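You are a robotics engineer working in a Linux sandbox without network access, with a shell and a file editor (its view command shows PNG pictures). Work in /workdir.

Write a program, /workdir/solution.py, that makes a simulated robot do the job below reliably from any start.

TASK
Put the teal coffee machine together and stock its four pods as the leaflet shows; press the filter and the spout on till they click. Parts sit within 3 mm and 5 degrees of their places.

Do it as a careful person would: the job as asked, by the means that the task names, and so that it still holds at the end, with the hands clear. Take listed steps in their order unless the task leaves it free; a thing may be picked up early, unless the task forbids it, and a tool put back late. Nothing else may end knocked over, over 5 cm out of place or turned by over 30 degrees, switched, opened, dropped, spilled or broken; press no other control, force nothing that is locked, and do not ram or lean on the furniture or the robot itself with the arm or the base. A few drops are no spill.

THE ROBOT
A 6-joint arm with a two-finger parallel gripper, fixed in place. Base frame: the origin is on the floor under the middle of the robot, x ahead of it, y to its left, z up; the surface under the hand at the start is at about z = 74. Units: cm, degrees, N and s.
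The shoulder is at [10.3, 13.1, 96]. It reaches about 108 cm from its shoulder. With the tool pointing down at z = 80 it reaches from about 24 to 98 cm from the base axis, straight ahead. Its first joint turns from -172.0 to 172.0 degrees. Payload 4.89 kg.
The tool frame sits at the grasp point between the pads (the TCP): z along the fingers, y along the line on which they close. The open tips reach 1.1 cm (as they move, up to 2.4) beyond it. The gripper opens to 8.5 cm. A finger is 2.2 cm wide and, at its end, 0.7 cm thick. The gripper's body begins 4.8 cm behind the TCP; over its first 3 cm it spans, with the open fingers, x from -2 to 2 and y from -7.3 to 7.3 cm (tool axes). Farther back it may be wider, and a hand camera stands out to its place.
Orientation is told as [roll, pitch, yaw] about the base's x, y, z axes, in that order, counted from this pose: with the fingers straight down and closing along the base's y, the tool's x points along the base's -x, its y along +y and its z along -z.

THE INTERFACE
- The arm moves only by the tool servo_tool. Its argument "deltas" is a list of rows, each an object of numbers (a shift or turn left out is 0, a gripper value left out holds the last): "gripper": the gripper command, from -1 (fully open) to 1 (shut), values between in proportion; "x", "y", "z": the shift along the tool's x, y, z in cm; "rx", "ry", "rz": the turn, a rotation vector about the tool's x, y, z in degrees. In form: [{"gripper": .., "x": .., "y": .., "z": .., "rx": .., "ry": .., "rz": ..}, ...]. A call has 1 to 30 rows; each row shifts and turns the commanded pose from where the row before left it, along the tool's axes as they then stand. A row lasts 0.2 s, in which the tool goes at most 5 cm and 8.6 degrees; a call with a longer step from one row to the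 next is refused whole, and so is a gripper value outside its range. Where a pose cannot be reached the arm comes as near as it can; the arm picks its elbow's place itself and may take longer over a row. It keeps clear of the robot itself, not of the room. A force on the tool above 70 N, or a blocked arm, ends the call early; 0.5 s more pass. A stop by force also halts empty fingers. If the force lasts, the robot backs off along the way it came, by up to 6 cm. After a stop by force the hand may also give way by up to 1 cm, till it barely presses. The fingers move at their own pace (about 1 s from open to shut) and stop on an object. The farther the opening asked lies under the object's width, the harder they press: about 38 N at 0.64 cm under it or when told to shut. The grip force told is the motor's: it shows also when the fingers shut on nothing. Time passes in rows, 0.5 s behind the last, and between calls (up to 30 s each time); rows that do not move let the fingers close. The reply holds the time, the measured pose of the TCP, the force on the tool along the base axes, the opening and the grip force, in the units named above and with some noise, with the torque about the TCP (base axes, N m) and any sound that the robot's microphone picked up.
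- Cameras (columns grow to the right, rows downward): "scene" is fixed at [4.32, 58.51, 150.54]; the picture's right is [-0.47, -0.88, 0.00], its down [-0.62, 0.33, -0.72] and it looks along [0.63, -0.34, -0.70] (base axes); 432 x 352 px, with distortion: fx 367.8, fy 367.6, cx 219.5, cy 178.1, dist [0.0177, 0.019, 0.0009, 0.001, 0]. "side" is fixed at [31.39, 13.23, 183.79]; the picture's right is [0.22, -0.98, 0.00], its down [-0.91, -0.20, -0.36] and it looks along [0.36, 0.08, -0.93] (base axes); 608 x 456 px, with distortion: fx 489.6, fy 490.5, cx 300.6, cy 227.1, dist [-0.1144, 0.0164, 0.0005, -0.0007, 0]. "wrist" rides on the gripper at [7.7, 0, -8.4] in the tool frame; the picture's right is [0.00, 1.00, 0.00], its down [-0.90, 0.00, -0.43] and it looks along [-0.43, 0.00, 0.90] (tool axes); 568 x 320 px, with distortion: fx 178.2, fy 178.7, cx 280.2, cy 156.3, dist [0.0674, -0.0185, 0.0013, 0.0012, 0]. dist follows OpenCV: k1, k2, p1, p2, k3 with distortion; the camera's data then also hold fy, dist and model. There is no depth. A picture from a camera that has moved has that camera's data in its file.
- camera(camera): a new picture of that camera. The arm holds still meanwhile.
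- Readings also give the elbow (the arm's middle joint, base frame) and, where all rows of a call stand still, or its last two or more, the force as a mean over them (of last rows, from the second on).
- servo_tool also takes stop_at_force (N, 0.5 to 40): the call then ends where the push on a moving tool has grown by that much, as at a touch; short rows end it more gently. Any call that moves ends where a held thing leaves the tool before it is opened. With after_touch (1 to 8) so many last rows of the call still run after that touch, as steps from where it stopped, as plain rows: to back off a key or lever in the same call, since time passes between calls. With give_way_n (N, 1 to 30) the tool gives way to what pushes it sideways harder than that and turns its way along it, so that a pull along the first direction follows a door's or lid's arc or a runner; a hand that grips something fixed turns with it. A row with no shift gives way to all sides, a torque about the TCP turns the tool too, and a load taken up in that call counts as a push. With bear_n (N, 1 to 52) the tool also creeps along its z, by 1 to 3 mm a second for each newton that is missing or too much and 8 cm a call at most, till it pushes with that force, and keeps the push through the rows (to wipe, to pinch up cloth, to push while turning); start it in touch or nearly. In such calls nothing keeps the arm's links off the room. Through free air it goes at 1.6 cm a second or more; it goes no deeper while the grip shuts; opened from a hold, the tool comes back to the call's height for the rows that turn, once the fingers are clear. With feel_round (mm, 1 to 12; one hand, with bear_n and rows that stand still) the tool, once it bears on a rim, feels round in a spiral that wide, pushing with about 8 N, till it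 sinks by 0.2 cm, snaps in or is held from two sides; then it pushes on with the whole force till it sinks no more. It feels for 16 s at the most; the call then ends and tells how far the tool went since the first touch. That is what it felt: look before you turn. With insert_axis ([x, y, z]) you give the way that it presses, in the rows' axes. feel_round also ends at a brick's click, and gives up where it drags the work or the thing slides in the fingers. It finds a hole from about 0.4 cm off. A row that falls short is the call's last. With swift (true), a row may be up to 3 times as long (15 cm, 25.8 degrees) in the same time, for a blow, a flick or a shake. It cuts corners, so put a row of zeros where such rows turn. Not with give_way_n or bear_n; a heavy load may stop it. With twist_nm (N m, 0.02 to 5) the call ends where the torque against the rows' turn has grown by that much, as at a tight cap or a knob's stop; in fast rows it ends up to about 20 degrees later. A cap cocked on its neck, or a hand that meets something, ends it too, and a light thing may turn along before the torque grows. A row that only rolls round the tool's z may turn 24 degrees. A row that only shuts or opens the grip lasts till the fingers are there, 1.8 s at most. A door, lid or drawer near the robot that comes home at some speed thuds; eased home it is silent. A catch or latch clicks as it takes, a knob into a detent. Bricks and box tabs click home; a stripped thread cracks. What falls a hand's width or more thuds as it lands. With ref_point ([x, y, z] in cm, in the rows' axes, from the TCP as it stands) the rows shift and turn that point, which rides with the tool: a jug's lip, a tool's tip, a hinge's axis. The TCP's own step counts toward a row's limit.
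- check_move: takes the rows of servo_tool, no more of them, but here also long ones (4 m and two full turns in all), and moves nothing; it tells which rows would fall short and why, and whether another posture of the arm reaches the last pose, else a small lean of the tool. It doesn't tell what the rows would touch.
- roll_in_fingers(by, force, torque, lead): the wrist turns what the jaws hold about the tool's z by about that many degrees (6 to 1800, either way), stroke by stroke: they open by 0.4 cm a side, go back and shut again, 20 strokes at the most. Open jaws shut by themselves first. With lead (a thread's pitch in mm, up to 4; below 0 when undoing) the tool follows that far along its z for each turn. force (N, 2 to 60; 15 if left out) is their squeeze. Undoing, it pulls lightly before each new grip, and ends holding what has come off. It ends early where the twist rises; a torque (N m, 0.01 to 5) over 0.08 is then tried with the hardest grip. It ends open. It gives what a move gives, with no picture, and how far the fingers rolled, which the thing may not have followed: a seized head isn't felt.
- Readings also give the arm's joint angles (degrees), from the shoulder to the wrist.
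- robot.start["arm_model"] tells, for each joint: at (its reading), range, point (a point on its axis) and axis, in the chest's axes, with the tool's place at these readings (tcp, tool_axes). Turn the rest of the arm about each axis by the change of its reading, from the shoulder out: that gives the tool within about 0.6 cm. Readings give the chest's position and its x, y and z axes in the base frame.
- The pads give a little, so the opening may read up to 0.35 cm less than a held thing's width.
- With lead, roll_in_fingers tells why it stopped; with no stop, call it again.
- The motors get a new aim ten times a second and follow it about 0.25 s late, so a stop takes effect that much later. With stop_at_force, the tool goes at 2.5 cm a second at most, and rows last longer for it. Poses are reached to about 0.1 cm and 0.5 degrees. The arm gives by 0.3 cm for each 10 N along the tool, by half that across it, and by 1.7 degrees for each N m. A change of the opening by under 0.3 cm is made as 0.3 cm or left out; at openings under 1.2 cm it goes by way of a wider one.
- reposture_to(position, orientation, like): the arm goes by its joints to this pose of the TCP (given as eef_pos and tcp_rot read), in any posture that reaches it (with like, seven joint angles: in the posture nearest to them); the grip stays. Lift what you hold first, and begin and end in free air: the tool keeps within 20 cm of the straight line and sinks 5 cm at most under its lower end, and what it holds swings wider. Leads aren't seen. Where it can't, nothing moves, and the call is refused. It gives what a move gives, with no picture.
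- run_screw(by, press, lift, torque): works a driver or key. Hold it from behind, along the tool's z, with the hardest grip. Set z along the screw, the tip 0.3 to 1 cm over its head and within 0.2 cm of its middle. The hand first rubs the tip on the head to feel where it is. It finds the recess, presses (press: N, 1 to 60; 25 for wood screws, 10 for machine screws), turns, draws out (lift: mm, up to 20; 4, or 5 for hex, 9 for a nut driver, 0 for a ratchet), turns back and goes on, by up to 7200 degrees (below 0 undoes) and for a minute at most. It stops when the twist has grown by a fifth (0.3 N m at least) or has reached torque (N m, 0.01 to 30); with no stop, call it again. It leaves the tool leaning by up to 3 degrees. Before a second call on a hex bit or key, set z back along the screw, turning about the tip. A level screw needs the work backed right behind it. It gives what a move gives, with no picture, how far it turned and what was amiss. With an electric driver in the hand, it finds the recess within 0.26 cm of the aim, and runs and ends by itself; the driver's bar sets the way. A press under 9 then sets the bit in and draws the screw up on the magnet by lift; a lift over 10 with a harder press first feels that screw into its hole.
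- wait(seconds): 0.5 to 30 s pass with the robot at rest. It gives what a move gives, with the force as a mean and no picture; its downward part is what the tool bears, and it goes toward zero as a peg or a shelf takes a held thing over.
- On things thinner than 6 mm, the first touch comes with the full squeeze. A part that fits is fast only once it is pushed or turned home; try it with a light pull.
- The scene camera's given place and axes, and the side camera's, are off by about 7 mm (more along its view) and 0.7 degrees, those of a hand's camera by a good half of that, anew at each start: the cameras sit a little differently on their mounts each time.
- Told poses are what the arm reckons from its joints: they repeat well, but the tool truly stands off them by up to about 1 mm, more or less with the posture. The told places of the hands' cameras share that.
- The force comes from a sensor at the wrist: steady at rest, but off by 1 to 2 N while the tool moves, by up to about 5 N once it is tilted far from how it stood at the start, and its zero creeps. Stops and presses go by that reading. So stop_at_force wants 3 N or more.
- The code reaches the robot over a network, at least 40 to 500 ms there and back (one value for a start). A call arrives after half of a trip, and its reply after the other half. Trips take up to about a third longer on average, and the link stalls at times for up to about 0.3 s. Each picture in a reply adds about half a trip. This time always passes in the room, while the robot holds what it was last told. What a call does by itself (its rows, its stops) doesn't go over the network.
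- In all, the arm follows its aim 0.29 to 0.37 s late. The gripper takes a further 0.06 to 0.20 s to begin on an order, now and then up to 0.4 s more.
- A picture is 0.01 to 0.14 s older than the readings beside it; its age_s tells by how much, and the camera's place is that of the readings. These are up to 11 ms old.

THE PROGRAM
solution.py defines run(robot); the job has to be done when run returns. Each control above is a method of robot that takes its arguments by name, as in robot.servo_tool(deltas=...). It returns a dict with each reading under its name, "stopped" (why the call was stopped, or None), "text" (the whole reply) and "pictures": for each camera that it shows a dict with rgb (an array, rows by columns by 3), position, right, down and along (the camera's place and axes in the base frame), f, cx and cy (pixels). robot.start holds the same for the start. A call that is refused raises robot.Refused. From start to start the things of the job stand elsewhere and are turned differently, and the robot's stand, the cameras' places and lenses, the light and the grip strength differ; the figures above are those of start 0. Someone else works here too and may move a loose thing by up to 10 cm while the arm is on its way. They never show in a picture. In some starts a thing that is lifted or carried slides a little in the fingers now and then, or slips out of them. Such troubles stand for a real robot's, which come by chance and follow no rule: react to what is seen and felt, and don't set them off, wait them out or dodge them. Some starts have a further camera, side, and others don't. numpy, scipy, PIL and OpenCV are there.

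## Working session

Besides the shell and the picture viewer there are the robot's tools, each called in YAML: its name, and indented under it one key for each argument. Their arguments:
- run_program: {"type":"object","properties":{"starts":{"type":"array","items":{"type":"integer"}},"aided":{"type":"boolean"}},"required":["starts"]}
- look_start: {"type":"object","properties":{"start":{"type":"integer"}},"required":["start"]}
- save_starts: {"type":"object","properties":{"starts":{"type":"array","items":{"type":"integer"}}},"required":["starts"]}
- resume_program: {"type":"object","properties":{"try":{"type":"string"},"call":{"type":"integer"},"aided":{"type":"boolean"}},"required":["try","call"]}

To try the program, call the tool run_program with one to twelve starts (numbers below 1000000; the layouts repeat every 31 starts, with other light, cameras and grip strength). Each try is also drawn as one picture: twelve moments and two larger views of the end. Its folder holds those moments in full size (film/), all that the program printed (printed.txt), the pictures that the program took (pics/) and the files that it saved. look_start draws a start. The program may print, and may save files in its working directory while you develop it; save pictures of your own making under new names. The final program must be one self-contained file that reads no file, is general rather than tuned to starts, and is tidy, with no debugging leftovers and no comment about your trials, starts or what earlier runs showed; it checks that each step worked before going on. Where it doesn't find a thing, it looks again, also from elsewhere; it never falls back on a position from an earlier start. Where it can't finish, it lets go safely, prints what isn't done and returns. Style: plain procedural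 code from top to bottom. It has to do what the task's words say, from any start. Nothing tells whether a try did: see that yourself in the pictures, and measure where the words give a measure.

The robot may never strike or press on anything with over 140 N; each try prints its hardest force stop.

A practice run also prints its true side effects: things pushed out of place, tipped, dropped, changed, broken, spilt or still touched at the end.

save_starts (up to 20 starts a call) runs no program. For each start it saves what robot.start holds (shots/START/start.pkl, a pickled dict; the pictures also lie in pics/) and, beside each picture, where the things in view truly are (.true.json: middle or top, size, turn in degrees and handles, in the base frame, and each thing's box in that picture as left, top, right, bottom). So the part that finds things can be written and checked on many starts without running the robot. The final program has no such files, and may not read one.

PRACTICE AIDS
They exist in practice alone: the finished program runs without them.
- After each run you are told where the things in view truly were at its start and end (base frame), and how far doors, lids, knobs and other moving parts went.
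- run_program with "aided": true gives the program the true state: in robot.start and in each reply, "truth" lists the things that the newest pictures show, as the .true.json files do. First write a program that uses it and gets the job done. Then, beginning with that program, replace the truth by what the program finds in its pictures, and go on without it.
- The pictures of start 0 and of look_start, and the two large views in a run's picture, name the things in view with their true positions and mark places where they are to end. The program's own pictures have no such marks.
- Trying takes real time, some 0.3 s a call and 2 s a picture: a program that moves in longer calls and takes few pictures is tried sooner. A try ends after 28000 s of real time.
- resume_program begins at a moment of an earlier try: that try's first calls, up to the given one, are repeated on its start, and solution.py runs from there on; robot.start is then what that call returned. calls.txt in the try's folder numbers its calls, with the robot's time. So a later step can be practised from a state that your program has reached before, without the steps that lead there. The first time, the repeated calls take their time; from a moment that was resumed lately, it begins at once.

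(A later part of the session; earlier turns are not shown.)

```bash
cd /workdir && cat src/55_find.py src/60_plan.py
```

```text
def calibrate(w, views, names):
    """Fit the camera's seat on the hand, so that all views agree on where the things are."""
    scale = np.r_[0.4, 0.4, 0.8, 0.5, 0.5, 0.5, np.tile([1, 1, 0.3, 0.3, 0.3, 3], len(names))]
    total = np.zeros(len(scale))
    for first in (True, False, False, False):
        normal, pull = np.eye(len(scale)), -total
        for k, name in enumerate(names, 1):
            T = w.where[name]
            for view in views:
                own = T
                if first and name == 'machine':
                    own = refine(w, [view], name, T, [0.5, 0.5, 0.4, 0.7, 0.7, 1])
                seen = edge_profiles(w, view, name, own, 3)
                if seen:
                    offset, trust = nearest_edges(seen)
                    offset += (seen.slope * (seen.points - apply(T @ inverse(own), seen.points))).sum(1)
                    camera = view.tool @ w.mount
                    effect = np.zeros((len(offset), len(scale)))
                    effect[:, :6] = -levers(seen, camera[:3, 3]) @ np.kron(np.eye(2), camera[:3, :3])
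                    effect[:, 6 * k:6 * k + 6] = levers(seen, T[:3, 3])
                    weighted = 0.25 * (effect * scale).T * trust
                    normal, pull = normal + weighted @ effect * scale, pull + weighted @ offset
        step = np.linalg.solve(normal, pull)
        total = total + step
        steps = (scale * step).reshape(-1, 6)
        w.mount = w.mount @ nudged(np.eye(4), steps[0])
        w.where.update({name: nudged(w.where[name], step) for name, step in zip(names, steps[1:])})


def overlap(name, T, other, place):
    """How deep two things at these poses would reach into each other."""
    return max(-distance_to(solid, apply(inverse(A) @ B, MODELS[b].skin.at)).min()
               for a, A, b, B in ((name, T, other, place), (other, place, name, T))
               for solid in MODELS[a].blocks)


def matches(w, views, names, centre, radius, fallen=False, floor=TABLE + TRAY / 2):
    """The things' likely poses near centre, fitted to the views: (merit, name, pose)."""
    found, tried = [], dict.fromkeys(names, 0)
    for score, name, T in candidates(w, views, names, centre, radius, fallen, floor) if views else ():
        tried[name] += 1
        if score > 0.1 and tried[name] <= 6:
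            size, lean = MODELS[name].radius, 4 if fallen or name == 'spout' else 0.7
            spread = [max(0.3, size / 20)] * 2 + [0.2 + lean / 30, lean, lean, min(4, 40 / size)]
            T = refine(w, views, name, T, spread)
            fit, pixels = likeness(w, views, name, T)
            found.append((fit * np.sqrt(score) * pixels / np.hypot(pixels, min(25 * size, 150)), name, T))
    return found


def markings(w, views, name, T):
    """How well the views bear out the part's marks at a pose; below 0 if they are missing."""
    if name == 'tank':
        return 2 * likeness(w, views, 'socket', T)[0] - 0.2
    depths = []
    for at, normal, aside, shade in MARKS.get(name, ()):
        points = apply(T, np.array(at) + np.outer(np.arange(-6, 7) / 4, aside) + 0.04 * normal)
        for view in views:
            if unit(eye_of(w, view) - points[6]) @ T[:3, :3] @ normal > 0.3:
                pixels, shown = unhidden(w, view, name, T, points)
                light = (sample(view.image, pixels[None])[0].sum(1) + 15) ** -shade
                if shown[4:9].all():
                    depths.append(1 - min(1, (light[4:9] / np.minimum(light[:5], light[8:])).min()))
    return (sum(depths) - 0.1 * len(depths)) / (len(depths) + 2)


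def best_fit(w, views, name, T):
    """A part's pose, tried at various leans and in every way round that fills the same space."""
    def fitted(start):
        fit = refine(w, views, name, start, [0.4, 0.4, 0.4, 6, 6, 5])
        fit = refine(w, views, name, fit, [0.15, 0.15, 0.15, 2, 2, 2])
        return likeness(w, views, name, fit)[0] + markings(w, views, name, fit), fit

    thing, flips = MODELS[name], [np.eye(3)]
    size = np.ptp(thing.corners, axis=0)
    for flip in Rotation.create_group('O').as_matrix():
        known = [np.abs(spin[:3, :3] - other.T @ flip).max() < 0.1 for other in flips for spin in spins(thing.turns)]
        if not any(known) and (np.abs(np.abs(flip) @ size - size) < 0.3 * size).all():
            flips.append(flip)
    leans = turn(np.r_[[Z], np.eye(3), -np.eye(3)], np.array([0] + [22] * 6))
    for turns in ((np.array(flips)[:, None] @ leans).reshape(-1, 3, 3), flips, leans):
        starts = T @ pose(thing.centre) @ pose(rotation=turns) @ pose(-thing.centre)
        scores, fits = map(np.array, zip(*map(fitted, starts)))
        T = fits[np.argmax(scores + 0.04 * (angle_between(fits, T) < 45) + 0.02 * (np.arange(len(fits)) == 0))]
    return T


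def note_place(w, name, T):
    """Keep where a thing is.  What is seated on the machine goes with the machine."""
    w.where[name] = T
    if name == 'machine':
        w.where.update({part: T @ place for part, place in w.seated.items()})


def has_room(w, name, T):
    """Whether a thing can be at a pose: on the table, not in another and not behind the leaflet."""
    thing = MODELS[name]
    middle = apply(T, thing.centre)
    if 'leaflet' in w.where and name != 'leaflet':
        x, y, z = apply(inverse(w.where['leaflet']) @ T, thing.corners).T
        (left, right), (front, back) = TABLE_TOP
        along, deep, _ = apply(inverse(bench(w)), middle)
        if ((np.abs(x) < 20) & (z < -1)).any() or not (left - 2 < along < right + 2 and front < deep < back + 4):
            return False
    for other, place in w.where.items():
        near = length(place[:3, 3] - T[:3, 3]) < 2 * (thing.radius + MODELS[other].radius)
        if near and other != name and not (name == 'machine' and other in w.seated):
            inside = (MODELS[other].blocks[0].planes @ np.r_[apply(inverse(place), middle), 1]).max() < 0
            if inside and other in ('hood', 'tank') and name != 'filter' or overlap(name, T, other, place) > 0.35:
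                return False
    return True


def adopt(w, found, least):
    """Take the best matches first, each thing once, and none where another thing is."""
    taken = []
    for merit, name, T in sorted(found, key=lambda item: -item[0]):
        if merit > least and name not in taken and has_room(w, name, T):
            note_place(w, name, T)
            taken.append(name)
    return taken


def table_spots(w, step, inset):
    """A grid of points on the table."""
    xs, ys = [np.arange(low + inset, high - inset + 0.1, step) for low, high in TABLE_TOP]
    return apply(bench(w), [(x, y, 0) for x in xs for y in ys]) * [1, 1, 0] + TABLE * Z


def sightings(w, views, name, centre, radius):
    """Where near centre the views suggest that a thing rests, on the table or on the machine."""
    if name in ('machine', 'leaflet'):
        return matches(w, views, [name], centre, radius, floor=TABLE)
    found = matches(w, views, [name], centre, radius, fallen=True)
    if length((centre - w.where['machine'][:3, 3])[:2]) < radius + 18:
        found += matches(w, views, [name], centre, radius, True, TABLE + PLATE + 0.2)
    return found


def best_sighting(w, views, name, centre):
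    """The one match near centre that close views bear out best, in a list; empty if there is none."""
    found = [item for item in sightings(w, views, name, centre, 5) if has_room(w, *item[1:])]
    found = sorted(found, key=lambda item: -item[0])[:1]
    if not found or name not in STEPS:
        return found
    merit, _, T = found[0]
    fitted = best_fit(w, views, name, T)
    gain = (likeness(w, views, name, fitted)[0] + 0.05) / (likeness(w, views, name, T)[0] + 0.05)
    return [(merit * gain, name, fitted)]


def scan(w, name, spots):
    """Look round these spots for a thing.  Returns the views that show it, or None."""
    thing = MODELS[name]
    seen, checked, doubtful = [], [w.mistaken.pop(name)] if name in w.mistaken else [], []
    for spot in spots:
        seen += look_round(w, spot + 3 * Z, 24 + thing.radius, [85] if seen else [85, 60])
        for merit, _, T in sorted(sightings(w, seen[-4:], name, spot, 18), key=lambda item: -item[0])[:2]:
            centre = apply(T, thing.centre)
            if merit > 0.07 and has_room(w, name, T) and all(length(centre - c) > 3 for c in checked):
                checked.append(centre)
                views = look_round(w, centre, 16 + 1.2 * thing.radius, [80, 55, 55]) or seen[-4:]
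                found = best_sighting(w, views, name, centre)
                if adopt(w, found, 0.25):
                    return views
                doubtful += [(item[0] - length(centre - spots[0]) / 500, item, views) for item in found]
    for _, item, views in sorted(doubtful, key=lambda entry: -entry[0]):
        if adopt(w, [item], 0.13):
            return views
    return None


def search(w, name, near, everywhere=True):
    """Look for a thing round a point, then all over the table, keeping above what isn't found yet."""
    spots = table_spots(w, 17, 8)
    spots = spots[np.argsort(length(spots - near))] if everywhere else []
    lost = [name] + [part for part in STEPS if part not in w.where and not (w.held and w.held.name == part)]
    floor, w.floor = w.floor, TABLE + min(2 * max(MODELS[part].radius for part in lost), 15)
    try:
        return scan(w, name, [near * [1, 1, 0] + TABLE * Z, *spots])
    finally:
        w.floor = floor


def review(w, view, skip=()):
    """Find again whatever this view shows to have left its place."""
    for name in [name for name in w.where if name not in w.seated and name not in skip]:
        thing, T = MODELS[name], w.where[name]
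        shown = unhidden(w, view, name, T, apply(T, thing.skin.at))[1].mean()
        if shown > 0.2 and length(eye_of(w, view) - T[:3, 3]) < 30 + thing.radius:
            fitted = refine(w, [view], name, T, [0.15, 0.15, 0.1, 0.2, 0.2, 1])
            if likeness(w, [view], name, fitted)[0] < 0.2:
                search(w, name, apply(T, thing.centre), everywhere=False)


def survey(w):
    """Find the machine and the leaflet, calibrate the camera on the machine, and find the parts."""
    views, outward = [], (w.aim[:3, 3] - SHOULDER) * [1, 1, 0]
    slide(w, shifted(w.aim, max(48 - length(outward), 0) * unit(outward) + max(TABLE + 36 - w.aim[2, 3], 0) * Z), 3)
    for bearings in ((-38, 0, 38), (76, 19, -19, -76)):
        for bearing in bearings:
            if travel(w, pose(rotation=turn(Z, bearing)) @ pose((52, 0, TABLE + 36), turn(Y, -20) @ DOWNWARD)):
                views.append(look(w))
        for name in ('machine', 'leaflet'):
            adopt(w, matches(w, views, [name], (55, 0), 70, floor=TABLE), 0.2)
        if len(w.where) == 2:
            break
    else:
        raise Trouble('the machine and its leaflet were not both found')

    w.floor = TABLE + 16
    for _ in range(4):
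        middle, close = apply(w.where['machine'], 4 * Z), []
        for wrist, elevation in ((-110, 60), (0, 85), (110, 60), (0, 45)):
            close.append(look_at(w, middle, 27, elevation, close, wrist=wrist, ignore=['machine']))
        adopt(w, matches(w, close, ['machine'], middle, 14, floor=TABLE), 0.1)
        told_mount = w.mount
        calibrate(w, close, ['machine'])
        if min(likeness(w, [view], 'machine', w.where['machine'])[0] for view in close) > 0.35:
            break
        w.mount = told_mount

    found, beside = [], apply(inverse(bench(w)), middle)[0]
    for side in (-1, 1):
        tray = [view for x, y in ((28, -26), (28, -10), (41, -8), (41, -24))
                for view in look_round(w, apply(bench(w), (beside + side * x, y, 4)), 26, [85])]
        found += matches(w, tray, list(STEPS), apply(bench(w), (beside + side * 34, -18, 0)), 27)
        close += tray
    adopt(w, found, 0.11)
    calibrate(w, close, [name for name in w.where if name != 'leaflet'])
    adopt(w, matches(w, views + close, ['leaflet'], bench(w)[:3, 3], 6, floor=TABLE), 0.2)
    w.mount_doubt = 0.2
    for name in sorted(set(STEPS) - set(w.where), key=lambda name: (-MODELS[name].radius, name)):
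        guesses = [(merit, T[:3, 3]) for merit, _, T in matches(w, views + close, [name], (55, 0), 70)
                   if has_room(w, name, T)]
        w.hint[name] = max(guesses + [(0.05, middle)], key=lambda guess: guess[0])[1]
        search(w, name, w.hint[name])
    w.floor = TABLE + TRAY

# ---------------------------------------------------------------- choosing a grasp

PAD = 1.1           # half the width of a finger pad


def variants(name, T):
    """The poses that a part's symmetry makes alike.  A round part gets one with a level x axis."""
    turns = MODELS[name].turns
    roll = np.degrees(np.arctan2(-T[2, 0], T[2, 1])) if turns == ROUND and abs(T[2, 2]) < 0.95 else 0.0
    return T @ pose(rotation=turn(Z, roll)) @ spins(turns)


def flat_face(solid, across):
    """Points in a block's middle plane over which its face towards across is flat."""
    axes = [np.linspace(-h, h, 1 + 2 * int(h / step + 0.5)) if not a and h > 0 else [0]
            for h, step, a in zip(solid.half - 0.08, (0.25, 0.25, 0.1), across)]
    points = solid.centre + np.stack(np.meshgrid(*axes), -1).reshape(-1, 3)
    return points[distance_to(solid, points + across * solid.half) < 0.004]


def pad_places(face, across, tilts):
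    """Ways to lay a pad on a face: its tip, the direction it points, and the points it covers."""
    for tilt in tilts:
        inward = turn(across, tilt) @ -(X if across[2] else Z)
        sideways = np.cross(across, inward)
        aside, ahead = face @ sideways, face @ inward
        for offset in 0.6 * np.arange(-12, 13) + aside.mean():
            under = np.abs(aside - offset) < PAD - 0.25
            for depth in (0.7, 1.0, 1.4, 1.9, 2.5) if under.any() else ():
                tip = ahead[under].min() + depth
                yield offset * sideways + tip * inward, inward, face[under & (ahead < tip - 0.15)]


def skewed(tools, degrees):
    """Tool poses turned about the upright through the middle of their pads."""
    middle = tools[..., :3, 3] + tools[..., :3, 2]
    return pose(middle) @ pose(rotation=turn(Z, degrees)) @ pose(-middle) @ tools


def own_room(thing, tools, width, opening):
    """The room between the part and the open hand, where the tips will be once it shuts."""
    balls = hand_balls(round(opening, 1))
    centres = apply(tools, balls[:, :3] + (tip_depth(width) - tip_depth(opening)) * Z)
    return gap_to(thing.blocks, np.eye(4), centres, balls[:, 3])


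@lru_cache(None)
def grasps_of(name):
    """The grasps of a part, in groups of one width: tool poses in the part's frame, and costs."""
    thing, groups = MODELS[name], []
    for solid, across, penalty in thing.holds:
        width = round(2 * solid.half @ across, 2)
        if width > WIDEST - 0.45:
            continue
        lopsided = thing.turns == 1 or solid.centre[:2].any()
        tilts = np.arange(-172.5 if lopsided else 0, 181, 7.5)
        tools, costs = [], []
        for tip, inward, patch in pad_places(flat_face(solid, across), across,
                                             [0] if across[2] and thing.turns == ROUND else tilts):
            middle = patch.mean(0)
            spread = length(patch - middle).mean()
            lever = length((middle - thing.balance) * [1, 1, 0.1])
            if name == 'spout':     # it would swivel if pressed on beside its hole
                lever = 2.5 * length((middle - SPOUT_HOLE)[:2])
            for y in (across, -across) if spread > 0.17 else ():
                tools.append(pose(tip - tip_depth(width) * inward + across * (solid.centre @ across),
                                  np.c_[np.cross(y, inward), y, inward]))
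                costs.append(0.6 / spread + 0.35 * lever + penalty + 3 * (width > 7) + 10 * (width > 7.7))
        tools, costs = np.array(tools), np.array(costs)
        clean = own_room(thing, tools, width, width) > -0.22
        tools, costs = tools[clean], costs[clean]
        for skew in (0, 7, -7, 14, -14, 20, -20) if name == 'tank' and not penalty else (0,):
            opening = min(width + 1.8 + abs(skew) / 10, WIDEST)
            room = own_room(thing, skewed(tools, skew), width, opening)
            total = costs + 2 * (0.4 - room).clip(0) + abs(skew) / 3
            groups.append(SimpleNamespace(width=width, opening=opening, skew=skew,
                                          tools=tools[room > 0.2], costs=total[room > 0.2]))
    return groups


@lru_cache(None)
def landings(name):
    """Poses on a surface at z = 0 from which a part settles safely when it is let go.

    Their costs favour those that leave it upright, then those from which it has little to tip."""
    thing, poses, costs = MODELS[name], [], []
    axes = turn(Z, np.arange(0, 360, 45)) @ X
    for rest in resting_poses(name)[:-1 if name == 'spout' else None]:
        corners = apply(rest, thing.corners) - apply(rest, thing.balance)
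        rolls = thing.turns == ROUND and abs(rest[2, 2]) < 0.9
        frail = (corners[:, 2].min() < -0.75 * thing.radius or rolls) and rest[2, 2] < 0.9
        alike = [rest] if abs(rest[2, 2]) > 0.999 else variants(name, rest)[::1 + thing.turns // ROUND]
        for lean, axis in [(0, X)] + [(lean, axis) for lean in range(10, 70, 10) for axis in axes]:
            lifts = -(turn(axis, np.arange(0, lean + 16, 5.0))[:, 2] @ corners.T).min(1)
            if lean == 0 or (np.diff(lifts) > 0).all():
                leaning = pose(rotation=turn(axis, lean))
                middle, low = apply(leaning @ rest, thing.centre), apply(leaning @ rest, thing.corners)[:, 2].min()
                poses += list(shifted(leaning, -np.r_[middle[:2], low]) @ alike)
                costs += [(tilt_of(rest) / 28) ** 2 + lean / 8 + 8 * frail] * len(alike)
    return np.array(poses), np.array(costs)


def landing_costs(name, grasps, opening):
    """The cost of each landing for each grasp; infinite where the hand would meet the table."""
    poses, costs = landings(name)
    balls, table = hand_balls(round(opening, 1)), []
    for T, cost in zip(poses, costs):
        upward = (T @ grasps)[:, 2]
        lowest = (upward[:, :3] @ balls[:, :3].T - balls[:, 3]).min(1) + upward[:, 3]
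        table.append(np.where((lowest > 0.25) & (upward[:, 2] < -0.3), cost + 5 * (1 + upward[:, 2]), np.inf))
    return np.transpose(table)


def posture_cost(tools):
    """How awkward the arm stands at tool poses; infinite where it can't take them."""
    joints, able = joints_for(tools)
    q = np.degrees(joints)
    cost = ((1 + tools[..., 2, 2]) * 4 + np.hypot(tools[..., 0, 2], tools[..., 1, 2])
            + (25 - q[..., 2]).clip(0) / 12 + (np.abs(q[..., 5]) - 135).clip(0) / 20
            + (np.abs(q[..., 4] - 90) - 45).clip(0) / 15)
    return np.where(able, cost, np.inf)


def crowding(w, name, stops, opening, cost):
    """Add to cost for tight room at each of the stops; infinite where there is none."""
    gaps = np.where(np.isfinite(cost), 9.0, -9.0)
    for tools in stops:
        alive = gaps > 0.15
        gaps[alive] = np.minimum(gaps[alive], clearance(w, tools[alive], opening, ignore=[name]))
    return np.where(gaps > 0.15, cost + 2.5 * (1.2 - gaps).clip(0) ** 2, np.inf)


def finger_tips(tools, group):
    return apply(tools, [(0, side * group.opening / 2, tip_depth(group.width)) for side in (-1, 1)])


def plan_move(w, name, direct):
    """The best grasp that takes a part to its seat (direct) or else to a landing; None if none."""
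    thing, rise = MODELS[name], STEPS[name].depth + 1.2
    starts = variants(name, w.where[name])
    places = STEPS[name].place @ spins(thing.turns)
    best = SimpleNamespace(cost=np.inf)
    for group in grasps_of(name):
        if group.costs.min() > best.cost:
            continue
        picks = skewed(starts @ group.tools[:, None], group.skew)
        pick_cost = posture_cost(picks)
        for tool, tips in w.balked:
            apart = length(finger_tips(picks, group)[..., None, :] - tips).min((-1, -2))
            pick_cost += 2 * (apart < 2) + 3 * (apart < 2) * (angle_between(picks, tool) < 25)
        puts = w.where['machine'] @ places @ group.tools[:, None]
        release = min(group.width + 1, WIDEST)
        put_cost = posture_cost(puts) if direct else landing_costs(name, group.tools, release)
        bound = group.costs + pick_cost.min(1) + put_cost.min(1)
        for batch in np.array_split(np.argsort(bound), 1 + pick_cost.size // 250):
            batch = batch[bound[batch] < best.cost]
            if not len(batch):
                break
            closing = tip_depth(group.width) - tip_depth(group.opening)
            a = crowding(w, name, [picks[batch] @ pose(k * Z) for k in (closing, -2, -4.5)],
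                         group.opening, pick_cost[batch])
            if group.skew:
                turned = (picks[batch] @ inverse(group.tools[batch, None])).reshape(-1, 4, 4)
                room = room_for(w, apply(turned, thing.skin.at), 0.0, [name])
                a[room.reshape(a.shape) < 0.3] = np.inf
            total = group.costs[batch, None] + a.min(1, keepdims=True) + put_cost[batch]
            if direct:
                stops = [shifted(puts[batch], k * Z) for k in (0, rise / 2, rise, rise + 3)]
                total = crowding(w, name, stops, release - 0.2, total)
            i, j = np.unravel_index(total.argmin(), total.shape)
            if total[i, j] < best.cost:
                best = SimpleNamespace(cost=total[i, j], group=group, grasp=group.tools[batch[i]],
                                       pick=picks[batch[i], a[i].argmin()], place=places[j] if direct else None)
    return best if np.isfinite(best.cost) else None


def bare_spots(w, name, shun=None):
    """A few spots within easy reach where pictures show a bare surface with room for the part."""
    size = MODELS[name].radius
    spots = table_spots(w, 2, size + 4)
    room = room_for(w, (spots + 2 * Z)[:, None], size + 4, [name])
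    cost = (np.abs(length((spots - SHOULDER)[:, :2]) - 60).clip(8) / 2 - room
            + length(spots - w.where.get(name, w.tool)[:3, 3]) / 8)
    if shun is not None:
        cost += (size + 16 - length(spots - shun)).clip(0)
    centre = spots[cost.argmin()]
    views = look_round(w, centre, 30, [85, 70])
    if not views:
        raise Trouble('no bare spot can be seen')
    images, trusts = flat_pictures(w, views, centre, 90, 0.3, TABLE)
    rough = 0.5 * (1 - trusts.sum(0))
    for image, trust in zip(images, trusts):
        edges = np.abs(edge_field(cv2.GaussianBlur(image, (0, 0), 0.7)))
        rough += trust * (4 * (edges - 0.4).clip(0) + ~has_colour(image, 'table'))
    disc = cv2.getStructuringElement(cv2.MORPH_ELLIPSE, (2 * int((size + 2.5) / 0.3) + 1,) * 2)
    rough = cv2.filter2D(np.pad(rough, 1, constant_values=1), -1, disc / disc.sum(),
                         borderType=cv2.BORDER_REPLICATE)
    x, y = (np.rint((spots - centre)[:, :2] / 0.3).astype(int) + 91).clip(0, 182).T
    return spots[np.argsort(cost + 150 * rough[y, x])[:4]]
```

```bash
cd /workdir && cat src/70_act.py; cat hooks.py build.py summ.py
```

```text
# ---------------------------------------------------------------- handling the parts


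def levelled(T):
    """A pose that is nearly upright, made quite upright."""
    return pose(T[:3, 3], swing(T[:3, 2], Z) @ T[:3, :3]) if tilt_of(T) < 3 else T


def confirm(w, name, views):
    """Refit a loose part to the views; False if the newest one doesn't show it there."""
    T = levelled(w.where[name])
    lean = 0.3 if tilt_of(T) < 1 and name != 'spout' else 2.0
    T = refine(w, views, name, T, [0.25, 0.25, 0.15, lean, lean, 2.5])
    score, pixels = likeness(w, views[-1:], name, T)
    if score > 0.3 or pixels < 20:
        w.where[name] = T
    return w.where[name] is T


def study(w, name):
    """Look at a part from its ends and sides, to tell how it leans and which end is which."""
    thing, T = MODELS[name], w.where[name]
    along = unit(T[:3, 1 if name == 'spout' else 2] * [1, 1, 0] + 1e-3)
    views = []
    for bearing in (90, 0, -90, 180):
        side = unit(turn(Z, bearing) @ along + 0.85 * Z)
        with suppress(OutOfReach):
            views.append(look_at(w, apply(T, thing.centre), 13 + thing.radius, 40, side=side, ignore=[name]))
    w.where[name] = best_fit(w, views, name, T)
    return views


def locate(w, name):
    """Look at a part afresh, and for it if it isn't where it was.  Returns views that show it."""
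    thing, views = MODELS[name], []
    if name in w.where:
        w.hint[name] = apply(w.where[name], thing.centre)
        for elevation in (72, 55):
            with suppress(OutOfReach):
                views = [look_at(w, w.hint[name], 17 + thing.radius, elevation, views, ignore=[name])]
                review(w, views[0], [name])
                if confirm(w, name, views):
                    break
        else:
            del w.where[name]
    if name not in w.where:
        views = search(w, name, w.hint[name])
        if not views:
            raise Trouble(f'the {name} was not found')
    if name == 'spout' or tilt_of(w.where[name]) > 8:
        views = study(w, name) or views
        if likeness(w, views, name, w.where[name])[0] < 0.25:
            w.mistaken[name] = apply(w.where.pop(name), thing.centre)
            raise Trouble(f'something else was taken for the {name}')
    corners = apply(w.where[name], thing.corners)
    w.floor = np.clip(corners[:, 2].min(), TABLE, TABLE + TRAY)
    w.wall = np.clip(apply(inverse(bench(w)), corners)[:, 1].max(), w.wall, WALL_GAP[1])
    return views


def fit_held(w, view, aside, down, swivel):
    """The held part's pose in the hand, fitted to a view within these doubts, and its likeness."""
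    name, (_, y, z) = w.held.name, view.tool[:3, :3].T
    downward = unit(0.05 * z - Z + y[2] * y)
    T = refine(w, [view], name, view.tool @ w.held.pose, [aside, 0.03, down, 0.2, swivel, 0.2],
               np.c_[np.cross(y, downward), y, downward], apply(inverse(w.held.pose), Z))
    return inverse(view.tool) @ T, *likeness(w, [view], name, T)


def check_hold(w, view):
    """Follow the held part if it has slid in the fingers, most likely downward and swivelling."""
    best, score, _ = fit_held(w, view, 0.03, 0.03, 0.2)
    for aside, down, swivel in ((0.04, 0.4, 4), (0.08, 1.0, 12), (0.6, 0.6, 8)):
        slid, better, pixels = fit_held(w, view, aside, down, swivel)
        if better > max(score + 0.045 + 40 * aside / (pixels + 1), 0.35):
            best, score = slid, better
    w.held.slid |= length((best - w.held.pose)[:3, 3]) > 0.15
    w.held.pose = best
    view.load = {w.held.name: view.tool @ best}


def pick_up(w, name, plan, views):
    """Close the fingers on a part, after a last look at it from just short of the grasp."""
    group, relative = plan.group, inverse(w.where[name]) @ plan.pick
    w.balked.append((plan.pick, finger_tips(plan.pick, group)))
    set_opening(w, group.opening)
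    if not travel(w, plan.pick @ pose(-4.5 * Z)):
        raise Trouble(f'there is no way to the {name}')
    if not confirm(w, name, views + [look(w)]):
        raise Trouble(f'the {name} is no longer where it was')
    goal = w.where[name] @ relative
    for back, stride in ((3.5, 0.5), (0, 0.4)):
        slide(w, goal @ pose(-back * Z), stride, stop_at_force=7, settle=0 if back else 1)
        if length(w.tool[:3, 3] - apply(goal, -back * Z)) > 0.4:
            raise Trouble(f'the fingers met something on their way to the {name}')
    set_opening(w, 0)
    view, skew = look(w), abs(group.skew)
    T = refine(w, [view], name, skewed(goal, -group.skew / 2) @ inverse(plan.grasp),
               [0.12 + skew / 100] * 2 + [0.08, 0.4, 0.4, 0.7 + skew / 2], pivot=apply(plan.grasp, Z))
    if not -0.6 < w.width - group.width < 0.45 + skew / 12:
        set_opening(w, group.opening)
        rise(w, 5)
        del w.where[name]
        raise Trouble(f'the fingers did not close on the {name}')
    del w.where[name], w.balked[-1]
    w.held = SimpleNamespace(name=name, width=w.width, pose=inverse(w.tool) @ T, slid=False)
    w.floor = TABLE + TRAY
    rise(w, 3)


def rise(w, height):
    """Lift the hand by about that much, by the way with the most room."""
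    ways = [way_up(w.aim, direction)[:int(height / 0.6) + 1] for direction in (Z, -w.aim[:3, 2])]
    tools = max(ways, key=lambda way: len(way) * clearance(w, way, w.width, load_points(w)).clip(-1, 1).mean()
                + len(way) + (way is ways[0]))
    servo(w, tools[1:] if len(tools) > 1 else tools)


def let_go(w):
    """Open the fingers a little and draw them clear."""
    name, width = w.held.name, w.held.width
    T, w.held = w.tool @ w.held.pose, None
    set_opening(w, width + 1.0)
    w.where[name], w.aim = T, w.tool
    rise(w, 5)


def tool_over(w, target, height):
    """The tool's pose that holds the part so high above a target."""
    return shifted(target @ inverse(w.held.pose), height * Z)


def height_over(w, target):
    return (w.tool @ w.held.pose)[2, 3] - target[2, 3]


def set_down(w, spots):
    """Put the held part on one of these spots of the table, as upright as the grasp allows."""
    name, release = w.held.name, min(w.held.width + 1, WIDEST)
    poses, sites = landings(name)[0], (pose(spots + TRAY * Z)[:, None] @ spins(12)).reshape(-1, 4, 4)
    for _ in range(3):
        costs = landing_costs(name, inverse(w.held.pose)[None], release)[0]
        good = np.argsort(costs)[:12]
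        targets = sites @ poses[good, None]
        tools = tool_over(w, targets, 0)
        cost = (costs[good, None] + posture_cost(tools) + angle_between(tools, w.tool) / 120
                + np.arange(len(sites)) // 12 * 0.3)
        cost = crowding(w, name, [tools, shifted(tools, 3 * Z), tools @ pose(-4 * Z)], release, cost)
        target = targets.reshape(-1, 4, 4)[cost.argmin()]
        if np.isinf(cost.min()) or not travel(w, tool_over(w, target, 2)):
            break
        before = w.held.pose
        check_hold(w, look(w))
        if angle_between(before, w.held.pose) < 5:
            slide(w, tool_over(w, target, -0.9), 0.12, stop_at_force=4)
            return let_go(w)
    raise Trouble(f'the {name} could not be set down')


def follow_machine(w, views):
    """Refit the machine to the views; if the newest shows it gone, find it and return False."""
    T = refine(w, views, 'machine', w.where['machine'], [0.15, 0.15, 0.08, 0.1, 0.1, 0.4])
    score, pixels = likeness(w, views[-1:], 'machine', T)
    if score > 0.25 or pixels < 100:
        note_place(w, 'machine', T)
        return True
    if not search(w, 'machine', T[:3, 3]):
        raise Trouble('the machine was not found')
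    return False


def hover(w, name, place):
    """Bring the held part just over its place, and check on part and machine there."""
    for _ in range(3):
        seat = w.where['machine'] @ place
        if not travel(w, tool_over(w, seat, STEPS[name].depth + 1.5), feeling=10):
            raise Trouble(f'there is no way to the place of the {name}')
        view = look(w)
        check_hold(w, view)
        if follow_machine(w, [view]):
            if clearance(w, tool_over(w, w.where['machine'] @ place, 0)[None], w.width)[0] < 0:
                raise Trouble(f'the {name} no longer sits in the fingers as planned')
            return
    raise Trouble('the machine does not stay in its place')


def ease_off(w):
    """Back away from a push until the hand barely presses."""
    if length(np.array(w.reply['force'])) > 6:
        servo(w, [shifted(w.aim, 0.025 * np.array(w.reply['force']))])
        w.aim = w.tool


def lower_in(w, step, seat):
    """Lower the held part till it touches, work it in if need be, and tell whether it is home."""
    def home(within):
        ease_off(w)
        return w.clicked if step.click else height_over(w, seat) < within

    def press():
        if height_over(w, seat) > step.depth - 4:   # deeper in, the part doesn't show
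            check_hold(w, look(w))
        deeper = shifted(w.aim, -np.clip(height_over(w, seat) + 1.0, 0.5, 2.6) * Z)
        slide(w, deeper, 0.1, stop_at_force=28 if step.click else 12, settle=1)

    w.clicked = False
    slide(w, tool_over(w, seat, step.depth + 0.7), 0.3)
    for height, stride in ((step.depth - 0.8, 0.1), (1.5, 0.35), (-0.5, 0.1)):
        if height < height_over(w, seat):
            if not slide(w, tool_over(w, seat, height), stride, stop_at_force=5, settle=0):
                break
    beside_hole = step.click and height_over(w, seat) > 0.7
    if not home(0.1) and not beside_hole:
        press()
    if not home(0.12) or w.held.slid and step.depth < 1:   # a low rim is hard to tell by height
        servo(w, [w.aim] * 3, bear_n=10, feel_round=4, insert_axis=(-w.tool[2, :3]).tolist())
        if step.click and not home(0):
            press()
    return home(0.25)


def put_in(w, name, place):
    """Seat the held part in its place on the machine."""
    try:
        for _ in range(3):
            hover(w, name, place)
            if lower_in(w, STEPS[name], w.where['machine'] @ place):
                return let_go(w)
            height = height_over(w, w.where['machine'] @ place)
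            rise(w, STEPS[name].depth + 2 - height)
            if height < -1:     # it has given way in the fingers
                break
        raise Trouble(f'the {name} does not go in')
    except Trouble:
        seat = w.where['machine'] @ place
        if not w.held and length((w.hint[name] - seat[:3, 3])[:2]) < 3:
            w.where[name] = seat    # it slipped right over its place, so look there first
        raise


def sits_right(w, name, place):
    """Whether pictures from two sides show the part in its place; if not, note where it is."""
    thing, step, views = MODELS[name], STEPS[name], [look(w)]
    top = apply(w.where['machine'] @ place, thing.corners[:, 2].max() * Z)
    with suppress(OutOfReach):
        views.append(look_at(w, top, 20, 75 if step.depth > 3 else 50, views, ignore=[name]))
    follow_machine(w, views)
    seat = w.where['machine'] @ place
    flipped = nudged(seat, np.r_[0, 0, 0, 180 * seat[:3, 0]], thing.centre)
    if markings(w, views, name, flipped) > markings(w, views, name, seat) + 0.1 and not step.click:
        w.where[name] = flipped
        return False
    lean = np.clip(14 / thing.radius, 2, 6)
    T = w.where[name] = refine(w, views, name, seat, [0.25, 0.25, 0.25, lean, lean, 3])
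    score, pixels = likeness(w, views, name, refine(w, views, name, seat, [0.04, 0.04, 0.06, 0.3, 0.3, 0.5]))
    if pixels < 60:
        return True
    points = outline_in(w, views, name, seat, 1).points
    off = np.percentile(length(points - apply(T @ inverse(seat), points)), 75)
    allowed = 1.0 if step.click else 0.5 if step.depth > 1 else 0.3
    return score > 0.15 and (off < allowed or likeness(w, views, name, T)[0] < score + 0.04)


def drag_out(w, name):
    """Bear on a part with the shut fingers and draw it to where it has more room."""
    thing, T = MODELS[name], w.where[name]
    points, middle = apply(T, thing.skin.at), apply(T, thing.balance)
    shifts = 8 * turn(Z, np.arange(0, 360, 30)) @ X
    now, *later = [room_for(w, points + k * shifts[:, None], 0.0, [name]) for k in (0, 0.2, 0.5, 1)]
    merit = (later[-1] - 10 * (now.clip(0, 0.5) - np.min(later, 0)).clip(0)
             - np.abs(length((middle + shifts - SHOULDER)[:, :2]) - 60) / 4
             + np.random.random(len(shifts)))       # so that a blocked way isn't tried for ever
    top = points[(thing.skin.normal @ T[2, :3] > 0.8) & ~hidden(middle + 99 * Z, points, w.where)]
    top = top[np.argsort(length((top - middle)[:, :2]))[:15:3]]
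    bearing, lean, roll = np.mgrid[0:360:45, 0:41:20, 0:360:45].reshape(3, -1)
    hands = pose(rotation=turn(Z, bearing) @ turn(Y, 180 - lean) @ turn(Z, roll)) @ pose(-tip_depth(0) * Z)
    tools = (pose(top)[:, None] @ hands).reshape(-1, 4, 4)
    cost = posture_cost(tools) + np.repeat(length((top - middle)[:, :2]), len(hands))
    cost = crowding(w, None, [shifted(tools, k * Z) for k in (1.2, 4)], 0, cost)
    set_opening(w, 0)
    for shift in shifts[np.argsort(-merit)[:4]]:
        total = crowding(w, name, [shifted(tools, k * shift) for k in (0, 0.5, 1)], 0, cost)
        if np.isfinite(total).any() and travel(w, shifted(tools[total.argmin()], 2 * Z)):
            slide(w, shifted(w.aim, -2.8 * Z), 0.15, stop_at_force=4)
            start = w.tool
            slide(w, shifted(w.aim, shift), 0.4, bear_n=7, give_way_n=12, insert_axis=(-w.tool[2, :3]).tolist())
            w.where[name] = shifted(T, (w.tool - start)[:3, 3] * [1, 1, 0])
            return rise(w, 4)


def make_room(w, name):
    """Free a part for a grasp: set its nearest neighbour aside if that can help, else drag it out."""
    def gap(other):
        return length(apply(w.where[other], MODELS[other].centre) - middle) - MODELS[other].radius

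    middle = apply(w.where[name], MODELS[name].centre)
    loose = [part for part in STEPS if part in w.where and part not in [name, *w.seated]]
    cleared = SimpleNamespace(**{**vars(w), 'where': {k: T for k, T in w.where.items() if k not in loose}})
    if loose and plan_move(cleared, name, direct=False):
        other = min(loose, key=gap)
        views = locate(w, other)
        plan = plan_move(w, other, direct=False)
        if plan:
            spots = bare_spots(w, other, shun=middle)
            pick_up(w, other, plan, views)
            return set_down(w, spots)
    drag_out(w, name)


def install(w, name):
    """One go at a part: to its place if a single grasp allows it, else to a stopover."""
    views = locate(w, name)
    plan = plan_move(w, name, direct=True)
    if plan is None or plan.cost > 9 and tilt_of(w.where[name]) > 15:
        plan = plan_move(w, name, direct=False) or plan
    if plan is None:
        make_room(w, name)
        raise Trouble(f'no grasp on the {name} can be reached')
    spots = bare_spots(w, name) if plan.place is None else None
    pick_up(w, name, plan, views)
    if plan.place is None:
        return set_down(w, spots)
    put_in(w, name, plan.place)
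    if not sits_right(w, name, plan.place):
        raise Trouble(f'the {name} does not sit right')
    w.seated[name] = plan.place
    note_place(w, 'machine', w.where['machine'])


def assemble(w):
    """Install the parts in the leaflet's order, starting a part afresh after any trouble."""
    for name in [name for name in STEPS if name not in w.seated]:
        troubled, w.balked = False, []
        for _ in range(12):
            try:
                if troubled:
                    rise(w, 5)
                    follow_machine(w, look_round(w, apply(w.where['machine'], 4 * Z), 34, [80]))
                if w.held:
                    set_down(w, bare_spots(w, w.held.name))
                troubled = False
                install(w, name)
            except (Trouble, w.robot.Refused) as trouble:
                print(f'{name}: {trouble}; trying again')
                troubled = True
            if name in w.seated:
                break
        else:
            raise Trouble(f'the {name} could not be put in')


def run(robot):
    w = SimpleNamespace(robot=robot, held=None, where={}, seated={}, hint={}, mistaken={}, balked=[],
                        clicked=False, floor=TABLE + 27, wall=WALL_GAP[0], mount_doubt=0.5)
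    note_reply(w, robot.start)
    w.aim = w.tool
    picture = robot.start['pictures']['wrist']
    axes = Rotation.from_matrix(np.transpose([picture[key] for key in ('right', 'down', 'along')]))
    w.mount = inverse(w.tool) @ pose(picture['position'], axes.as_matrix())
    try:
        survey(w)
        assemble(w)
    except (Trouble, robot.Refused) as trouble:
        print(f'Giving up: {trouble}')
    with suppress(Trouble, robot.Refused):
        if w.held:
            slide(w, shifted(w.aim, (TABLE - w.aim[2, 3]) * Z), 0.3, stop_at_force=4)
            let_go(w)
        rise(w, 12)
    missing = [name for name in STEPS if name not in w.seated]
    print('Not done: ' + ', '.join(missing) if missing else 'The machine is put together and stocked.')
# ---- dev hooks
import os,sys,time,pickle,traceback
np.set_printoptions(suppress=True,linewidth=220,precision=2)
NAMES={'teal coffee machine':'machine','drip tray':'drip tray','red float':'float','cup grid':'cup grid','grey pod box':'pod box','grey box lid':'box lid','frother jug':'jug','frother whisk':'whisk','round frother lid':'round lid','clear water tank':'tank','black tank lid':'tank lid','brew unit':'brew unit','teal machine hood':'hood','gold coffee pod':'gold pod','purple coffee pod':'purple pod','green coffee pod':'green pod'}
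D=SimpleNamespace(f=None,calls=0,pics=0,truth={},w=None,t0=time.time(),cpu=0,depth=0)
def LOG(*a):
    if D.f is None: D.f=open('log.txt','w')
    print(f'[{D.calls}]',*a,file=D.f,flush=True)
class Spy:
    def __init__(s,r): s.r=r;s.start=r.start;s.Refused=r.Refused
    def __getattr__(s,k):
        f=getattr(s.r,k)
        def g(**a):
            D.calls+=1;r=f(**a)
            if r.get('truth'):
                t=r['truth'];t=t['things'] if isinstance(t,dict) else t
                D.truth={NAMES.get(x['name'],x['name']):x for x in t}
            o={x:y for x,y in a.items() if x!='deltas'}
            if k!='camera':
                txt=[l for l in r['text'].split('\n') if not l.split(':')[0].strip() in ('clock','eef_pos','tcp_rot','force','moment','gripper_width','finger_force','joint angles','elbow','chest position','chest axes','mean force',"joints allow a turn about the tool's z of")]
                txt=[l.replace('the force on the tool changed by as much as was asked','FORCE').split('; the commanded')[0] for l in txt]
                h=''
                if D.w and D.w.held:
                    T=pose(r['eef_pos'],Rotation.from_euler('xyz',r['tcp_rot'],degrees=True).as_matrix()@DOWNWARD)@D.w.held.pose
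                    h=apply(inverse(D.w.where['machine']@STEPS[D.w.held.name].place),T[:3,3])
                if 'heard' in r['text'] and not D.depth: D.depth=1;LOG('KEYS',list(r))
                if r['stopped'] or 'bear_n' in o or txt: LOG('   ',len(a.get('deltas',[])),*[f'{x[:7]}={y}' for x,y in o.items() if x!='insert_axis'],'F',r['force'],'M',r['moment'],'w',r['gripper_width'],'at',h,'|',' '.join(txt)[:400])
            return r
        return g
def terr(name,T):
    t=D.truth.get(name)
    if not t or tilt_of(T)>20: return ''
    c=apply(T,MODELS[name].centre)
    y=(np.degrees(np.arctan2(T[1,0],T[0,0]))-t['yaw']+90)%180-90
    return f"err {c-t['centre']}"+(f' yaw {y:.1f}' if MODELS[name].turns<3 else '')
_look=look
def look(w):
    v=_look(w);v.id=D.calls;D.w=w
    d=dict(vars(v));d['image']=cv2.imencode('.png',v.image.clip(0,255).round().astype(np.uint8))[1];d['free']=cv2.imencode('.png',v.free.astype(np.uint8))[1]
    d['truth']=D.truth
    pickle.dump((d,w.mount,dict(w.where),dict(w.seated),w.width),open(f'view{v.id:03d}.pkl','wb'));return v
def wrap(n,after=None,before=None):
    f=globals()[n]
    def g(*a,**k):
        s=before(*a,**k) if before else None
        r=f(*a,**k)
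        if after: after(r,s,*a,**k)
        return r
    globals()[n]=g
def snap(w,name):
    d={k:v for k,v in vars(w).items() if k not in ('robot','reply')};d['held']=w.held and vars(w.held)
    pickle.dump(d,open(f'state{D.calls:03d}.pkl','wb'));LOG('=====',name,'clock',w.reply['clock'],'real',round(time.time()-D.t0))
wrap('install',before=snap)
wrap('survey',lambda r,s,w:LOG('survey',{n:terr(n,T) for n,T in list(w.where.items())[:3]}))
wrap('search',lambda r,s,w,n,*a,**k:LOG('  search ->',n,bool(r),w.where.get(n,np.eye(4))[:3,3],'tilt',tilt_of(w.where.get(n,np.eye(4))).round(),r and np.round(likeness(w,r,n,w.where[n]),2)),lambda w,n,near,**k:LOG('  search',n,near,k))
wrap('confirm',lambda r,s,w,n,v:LOG('  confirm',r,np.round(likeness(w,v[-1:],n,w.where[n]),2),'moved',w.where[n][:3,3]-s[:3,3],'z',w.where[n][2,3].round(2),terr(n,w.where[n])),lambda w,n,v:w.where[n])
wrap('study',lambda r,s,w,n:LOG('  study',np.round(likeness(w,r,n,w.where[n]),2),'dark',round(markings(w,r,n,w.where[n]),2),'up',w.where[n][2,:],'turned',angle_between(s,w.where[n]).round()),lambda w,n:w.where[n])
wrap('plan_move',lambda p,s,w,n,**k:LOG('  plan',k,p and f'cost {p.cost:.1f} width {p.group.width} skew {p.group.skew} tcp {p.grasp[:3,3]} pick tilt {180-tilt_of(p.pick):.0f} put tilt {p.place is not None and round(180-tilt_of(p.place@p.grasp))} cpu {time.process_time()-s:.1f}'),lambda *a,**k:time.process_time())
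wrap('pick_up',lambda r,s,w,n,p,v:LOG('  picked w',w.width,'held-plan',step_between(np.eye(4),w.held.pose@p.grasp),terr(n,w.tool@w.held.pose)))
wrap('check_hold',lambda r,s,w,v:LOG('  hold',step_between(np.eye(4),w.held.pose@inverse(s)),np.round(likeness(w,[v],w.held.name,v.tool@w.held.pose),2),'w',w.width,terr(w.held.name,w.tool@w.held.pose)),lambda w,v:w.held.pose)
wrap('follow_machine',lambda r,s,w,v:LOG('  machine',r,step_between(s,w.where['machine']),np.round(likeness(w,v[-1:],'machine',w.where['machine']),2),terr('machine',w.where['machine'])),lambda w,v:w.where['machine'])
def _lg(w):
    e=step_between(w.where['machine']@STEPS[w.held.name].place,w.tool@w.held.pose);LOG('  let go at',e[:3],'tilt',tilt_of(w.tool@w.held.pose).round(1),'F',w.reply['force'])
wrap('let_go',before=_lg)
wrap('drag_out',lambda r,s,w,n:LOG('  dragged',n,w.where[n][:3,3]-s[:3,3],D.truth.get(n)),lambda w,n:w.where[n])
def _sr(r,s,w,n,place):
    t,m=D.truth.get(n),D.truth.get('machine');e=''
    if t: e=apply(inverse(w.where['machine']@STEPS[n].place),t['centre'])-MODELS[n].centre
    LOG('  sits',r,'seen',step_between(w.where['machine']@place,w.where[n]),'TRUE off seat',e)
wrap('sits_right',_sr)
_run=run;_survey=survey;_print=print
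def print(*a,**k):
    _print(*a,**k)
    if not k:
        t=D.truth.get(str(a[0]).split(':')[0]);LOG('PRINT',*a,t and {x:y for x,y in t.items() if x in ('centre','yaw','size','tilt')})
def run(robot):
    global survey,note_reply
    if os.path.exists('/workdir/subset.txt'):
        sets=[l.strip().split(',') for l in open('/workdir/subset.txt') if l.strip()]
        keep=sets[int(os.getcwd().split('start')[-1])//31%len(sets)]
        _sv=survey
        def survey(w):
            _sv(w)
            for n in list(STEPS):
                if n not in keep: del STEPS[n]
    if os.path.exists('/workdir/resume.pkl'):
        d=pickle.load(open('/workdir/resume.pkl','rb'))
        def survey(w): vars(w).update(d);w.held=d['held'] and SimpleNamespace(**d['held'])
        robot.start['pictures']={'wrist':dict(position=[0,0,0],right=X,down=Y,along=Z)}
    try: _run(Spy(robot))
    except Exception: LOG(traceback.format_exc());_print('CRASH')
    LOG('END',D.w and list(D.w.seated),'real',round(time.time()-D.t0),'cpu',round(time.process_time()))
import glob,sys
def source(): return ''.join(open(f).read() for f in sorted(glob.glob('/workdir/src/*.py')))
if __name__=='__main__':
    s=source()
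    for extra in sys.argv[1:]: s+='\n\n'+open(extra).read()
    open('/workdir/solution.py','w').write(s);print(len(s.splitlines()),'lines')
import re,sys,glob,numpy as np
run=sys.argv[1]
num=lambda s:[float(x) for x in re.findall(r'-?\d+\.?\d*(?:e-?\d+)?',s)]
for f in sorted(glob.glob(f'/workdir/runs/{run}_*/log.txt')):
    L=open(f).read().splitlines();part='';out=[]
    for l in L:
        c=l.split(']')[0]+']'
        if '=====' in l: part=l.split('=====')[1].split('clock')[0].strip()
        elif '  hold' in l:
            e=num(l.split('[')[2])
            if np.linalg.norm(e[:3])>.3 or np.linalg.norm(e[3:])>2.5: out.append(f'{c}{part}: slid {np.round(e,1)[[0,2,4]]} '+l.split('] [')[-1])
            elif 'err' in l and np.linalg.norm(num(l.split('err')[1])[:3])>.3: out.append(f'{c}{part}: hold err '+l.split('] [')[-1])
        elif 'stop_at=12' in l or 'feel_ro' in l or ('stop_at=28' in l and 'snap' not in l): out.append(f'{c}{part}: '+re.sub(r' M \[.*?\] w \S+','',l.split(']',1)[1].strip())[:110])
        elif 'sits' in l:
            t=num(l.split('seat')[1])
            if 'False' in l or (t and np.linalg.norm(t)>.25): out.append(f'{c}{part}: '+l.split(']',1)[1].strip())
        elif 'machine False' in l or 'Traceback' in l or 'Error' in l or 'END' in l and 0: out.append(f'{c}{part}: '+l.split(']',1)[1].strip()[:100])
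        elif 'search ->' in l: out.append(c+l.split(']',1)[1].strip()[:100])
        elif 'heard' in l and 'snap' not in l and 'KEYS' not in l: out.append(f'{c}{part}: '+l.split('|')[1][:100])
    print('##',f.split('/')[-2],L[-1].split(']')[-1]);print('\n'.join(out[:int(sys.argv[2]) if len(sys.argv)>2 else 14]))
```

```bash
cd /workdir && ls subset.txt resume.pkl 2>&1; python3 build.py hooks.py; ls runs | tail -15
```

```text
ls: cannot access 'subset.txt': No such file or directory
ls: cannot access 'resume.pkl': No such file or directory
1872 lines
016_start338
016_start339
017_start330
017_start338
017_start341
017_start347
017_start348
017_start350
017_start351
017_start352
017_start354
017_start355
017_start358
017_start371
018_start371
```

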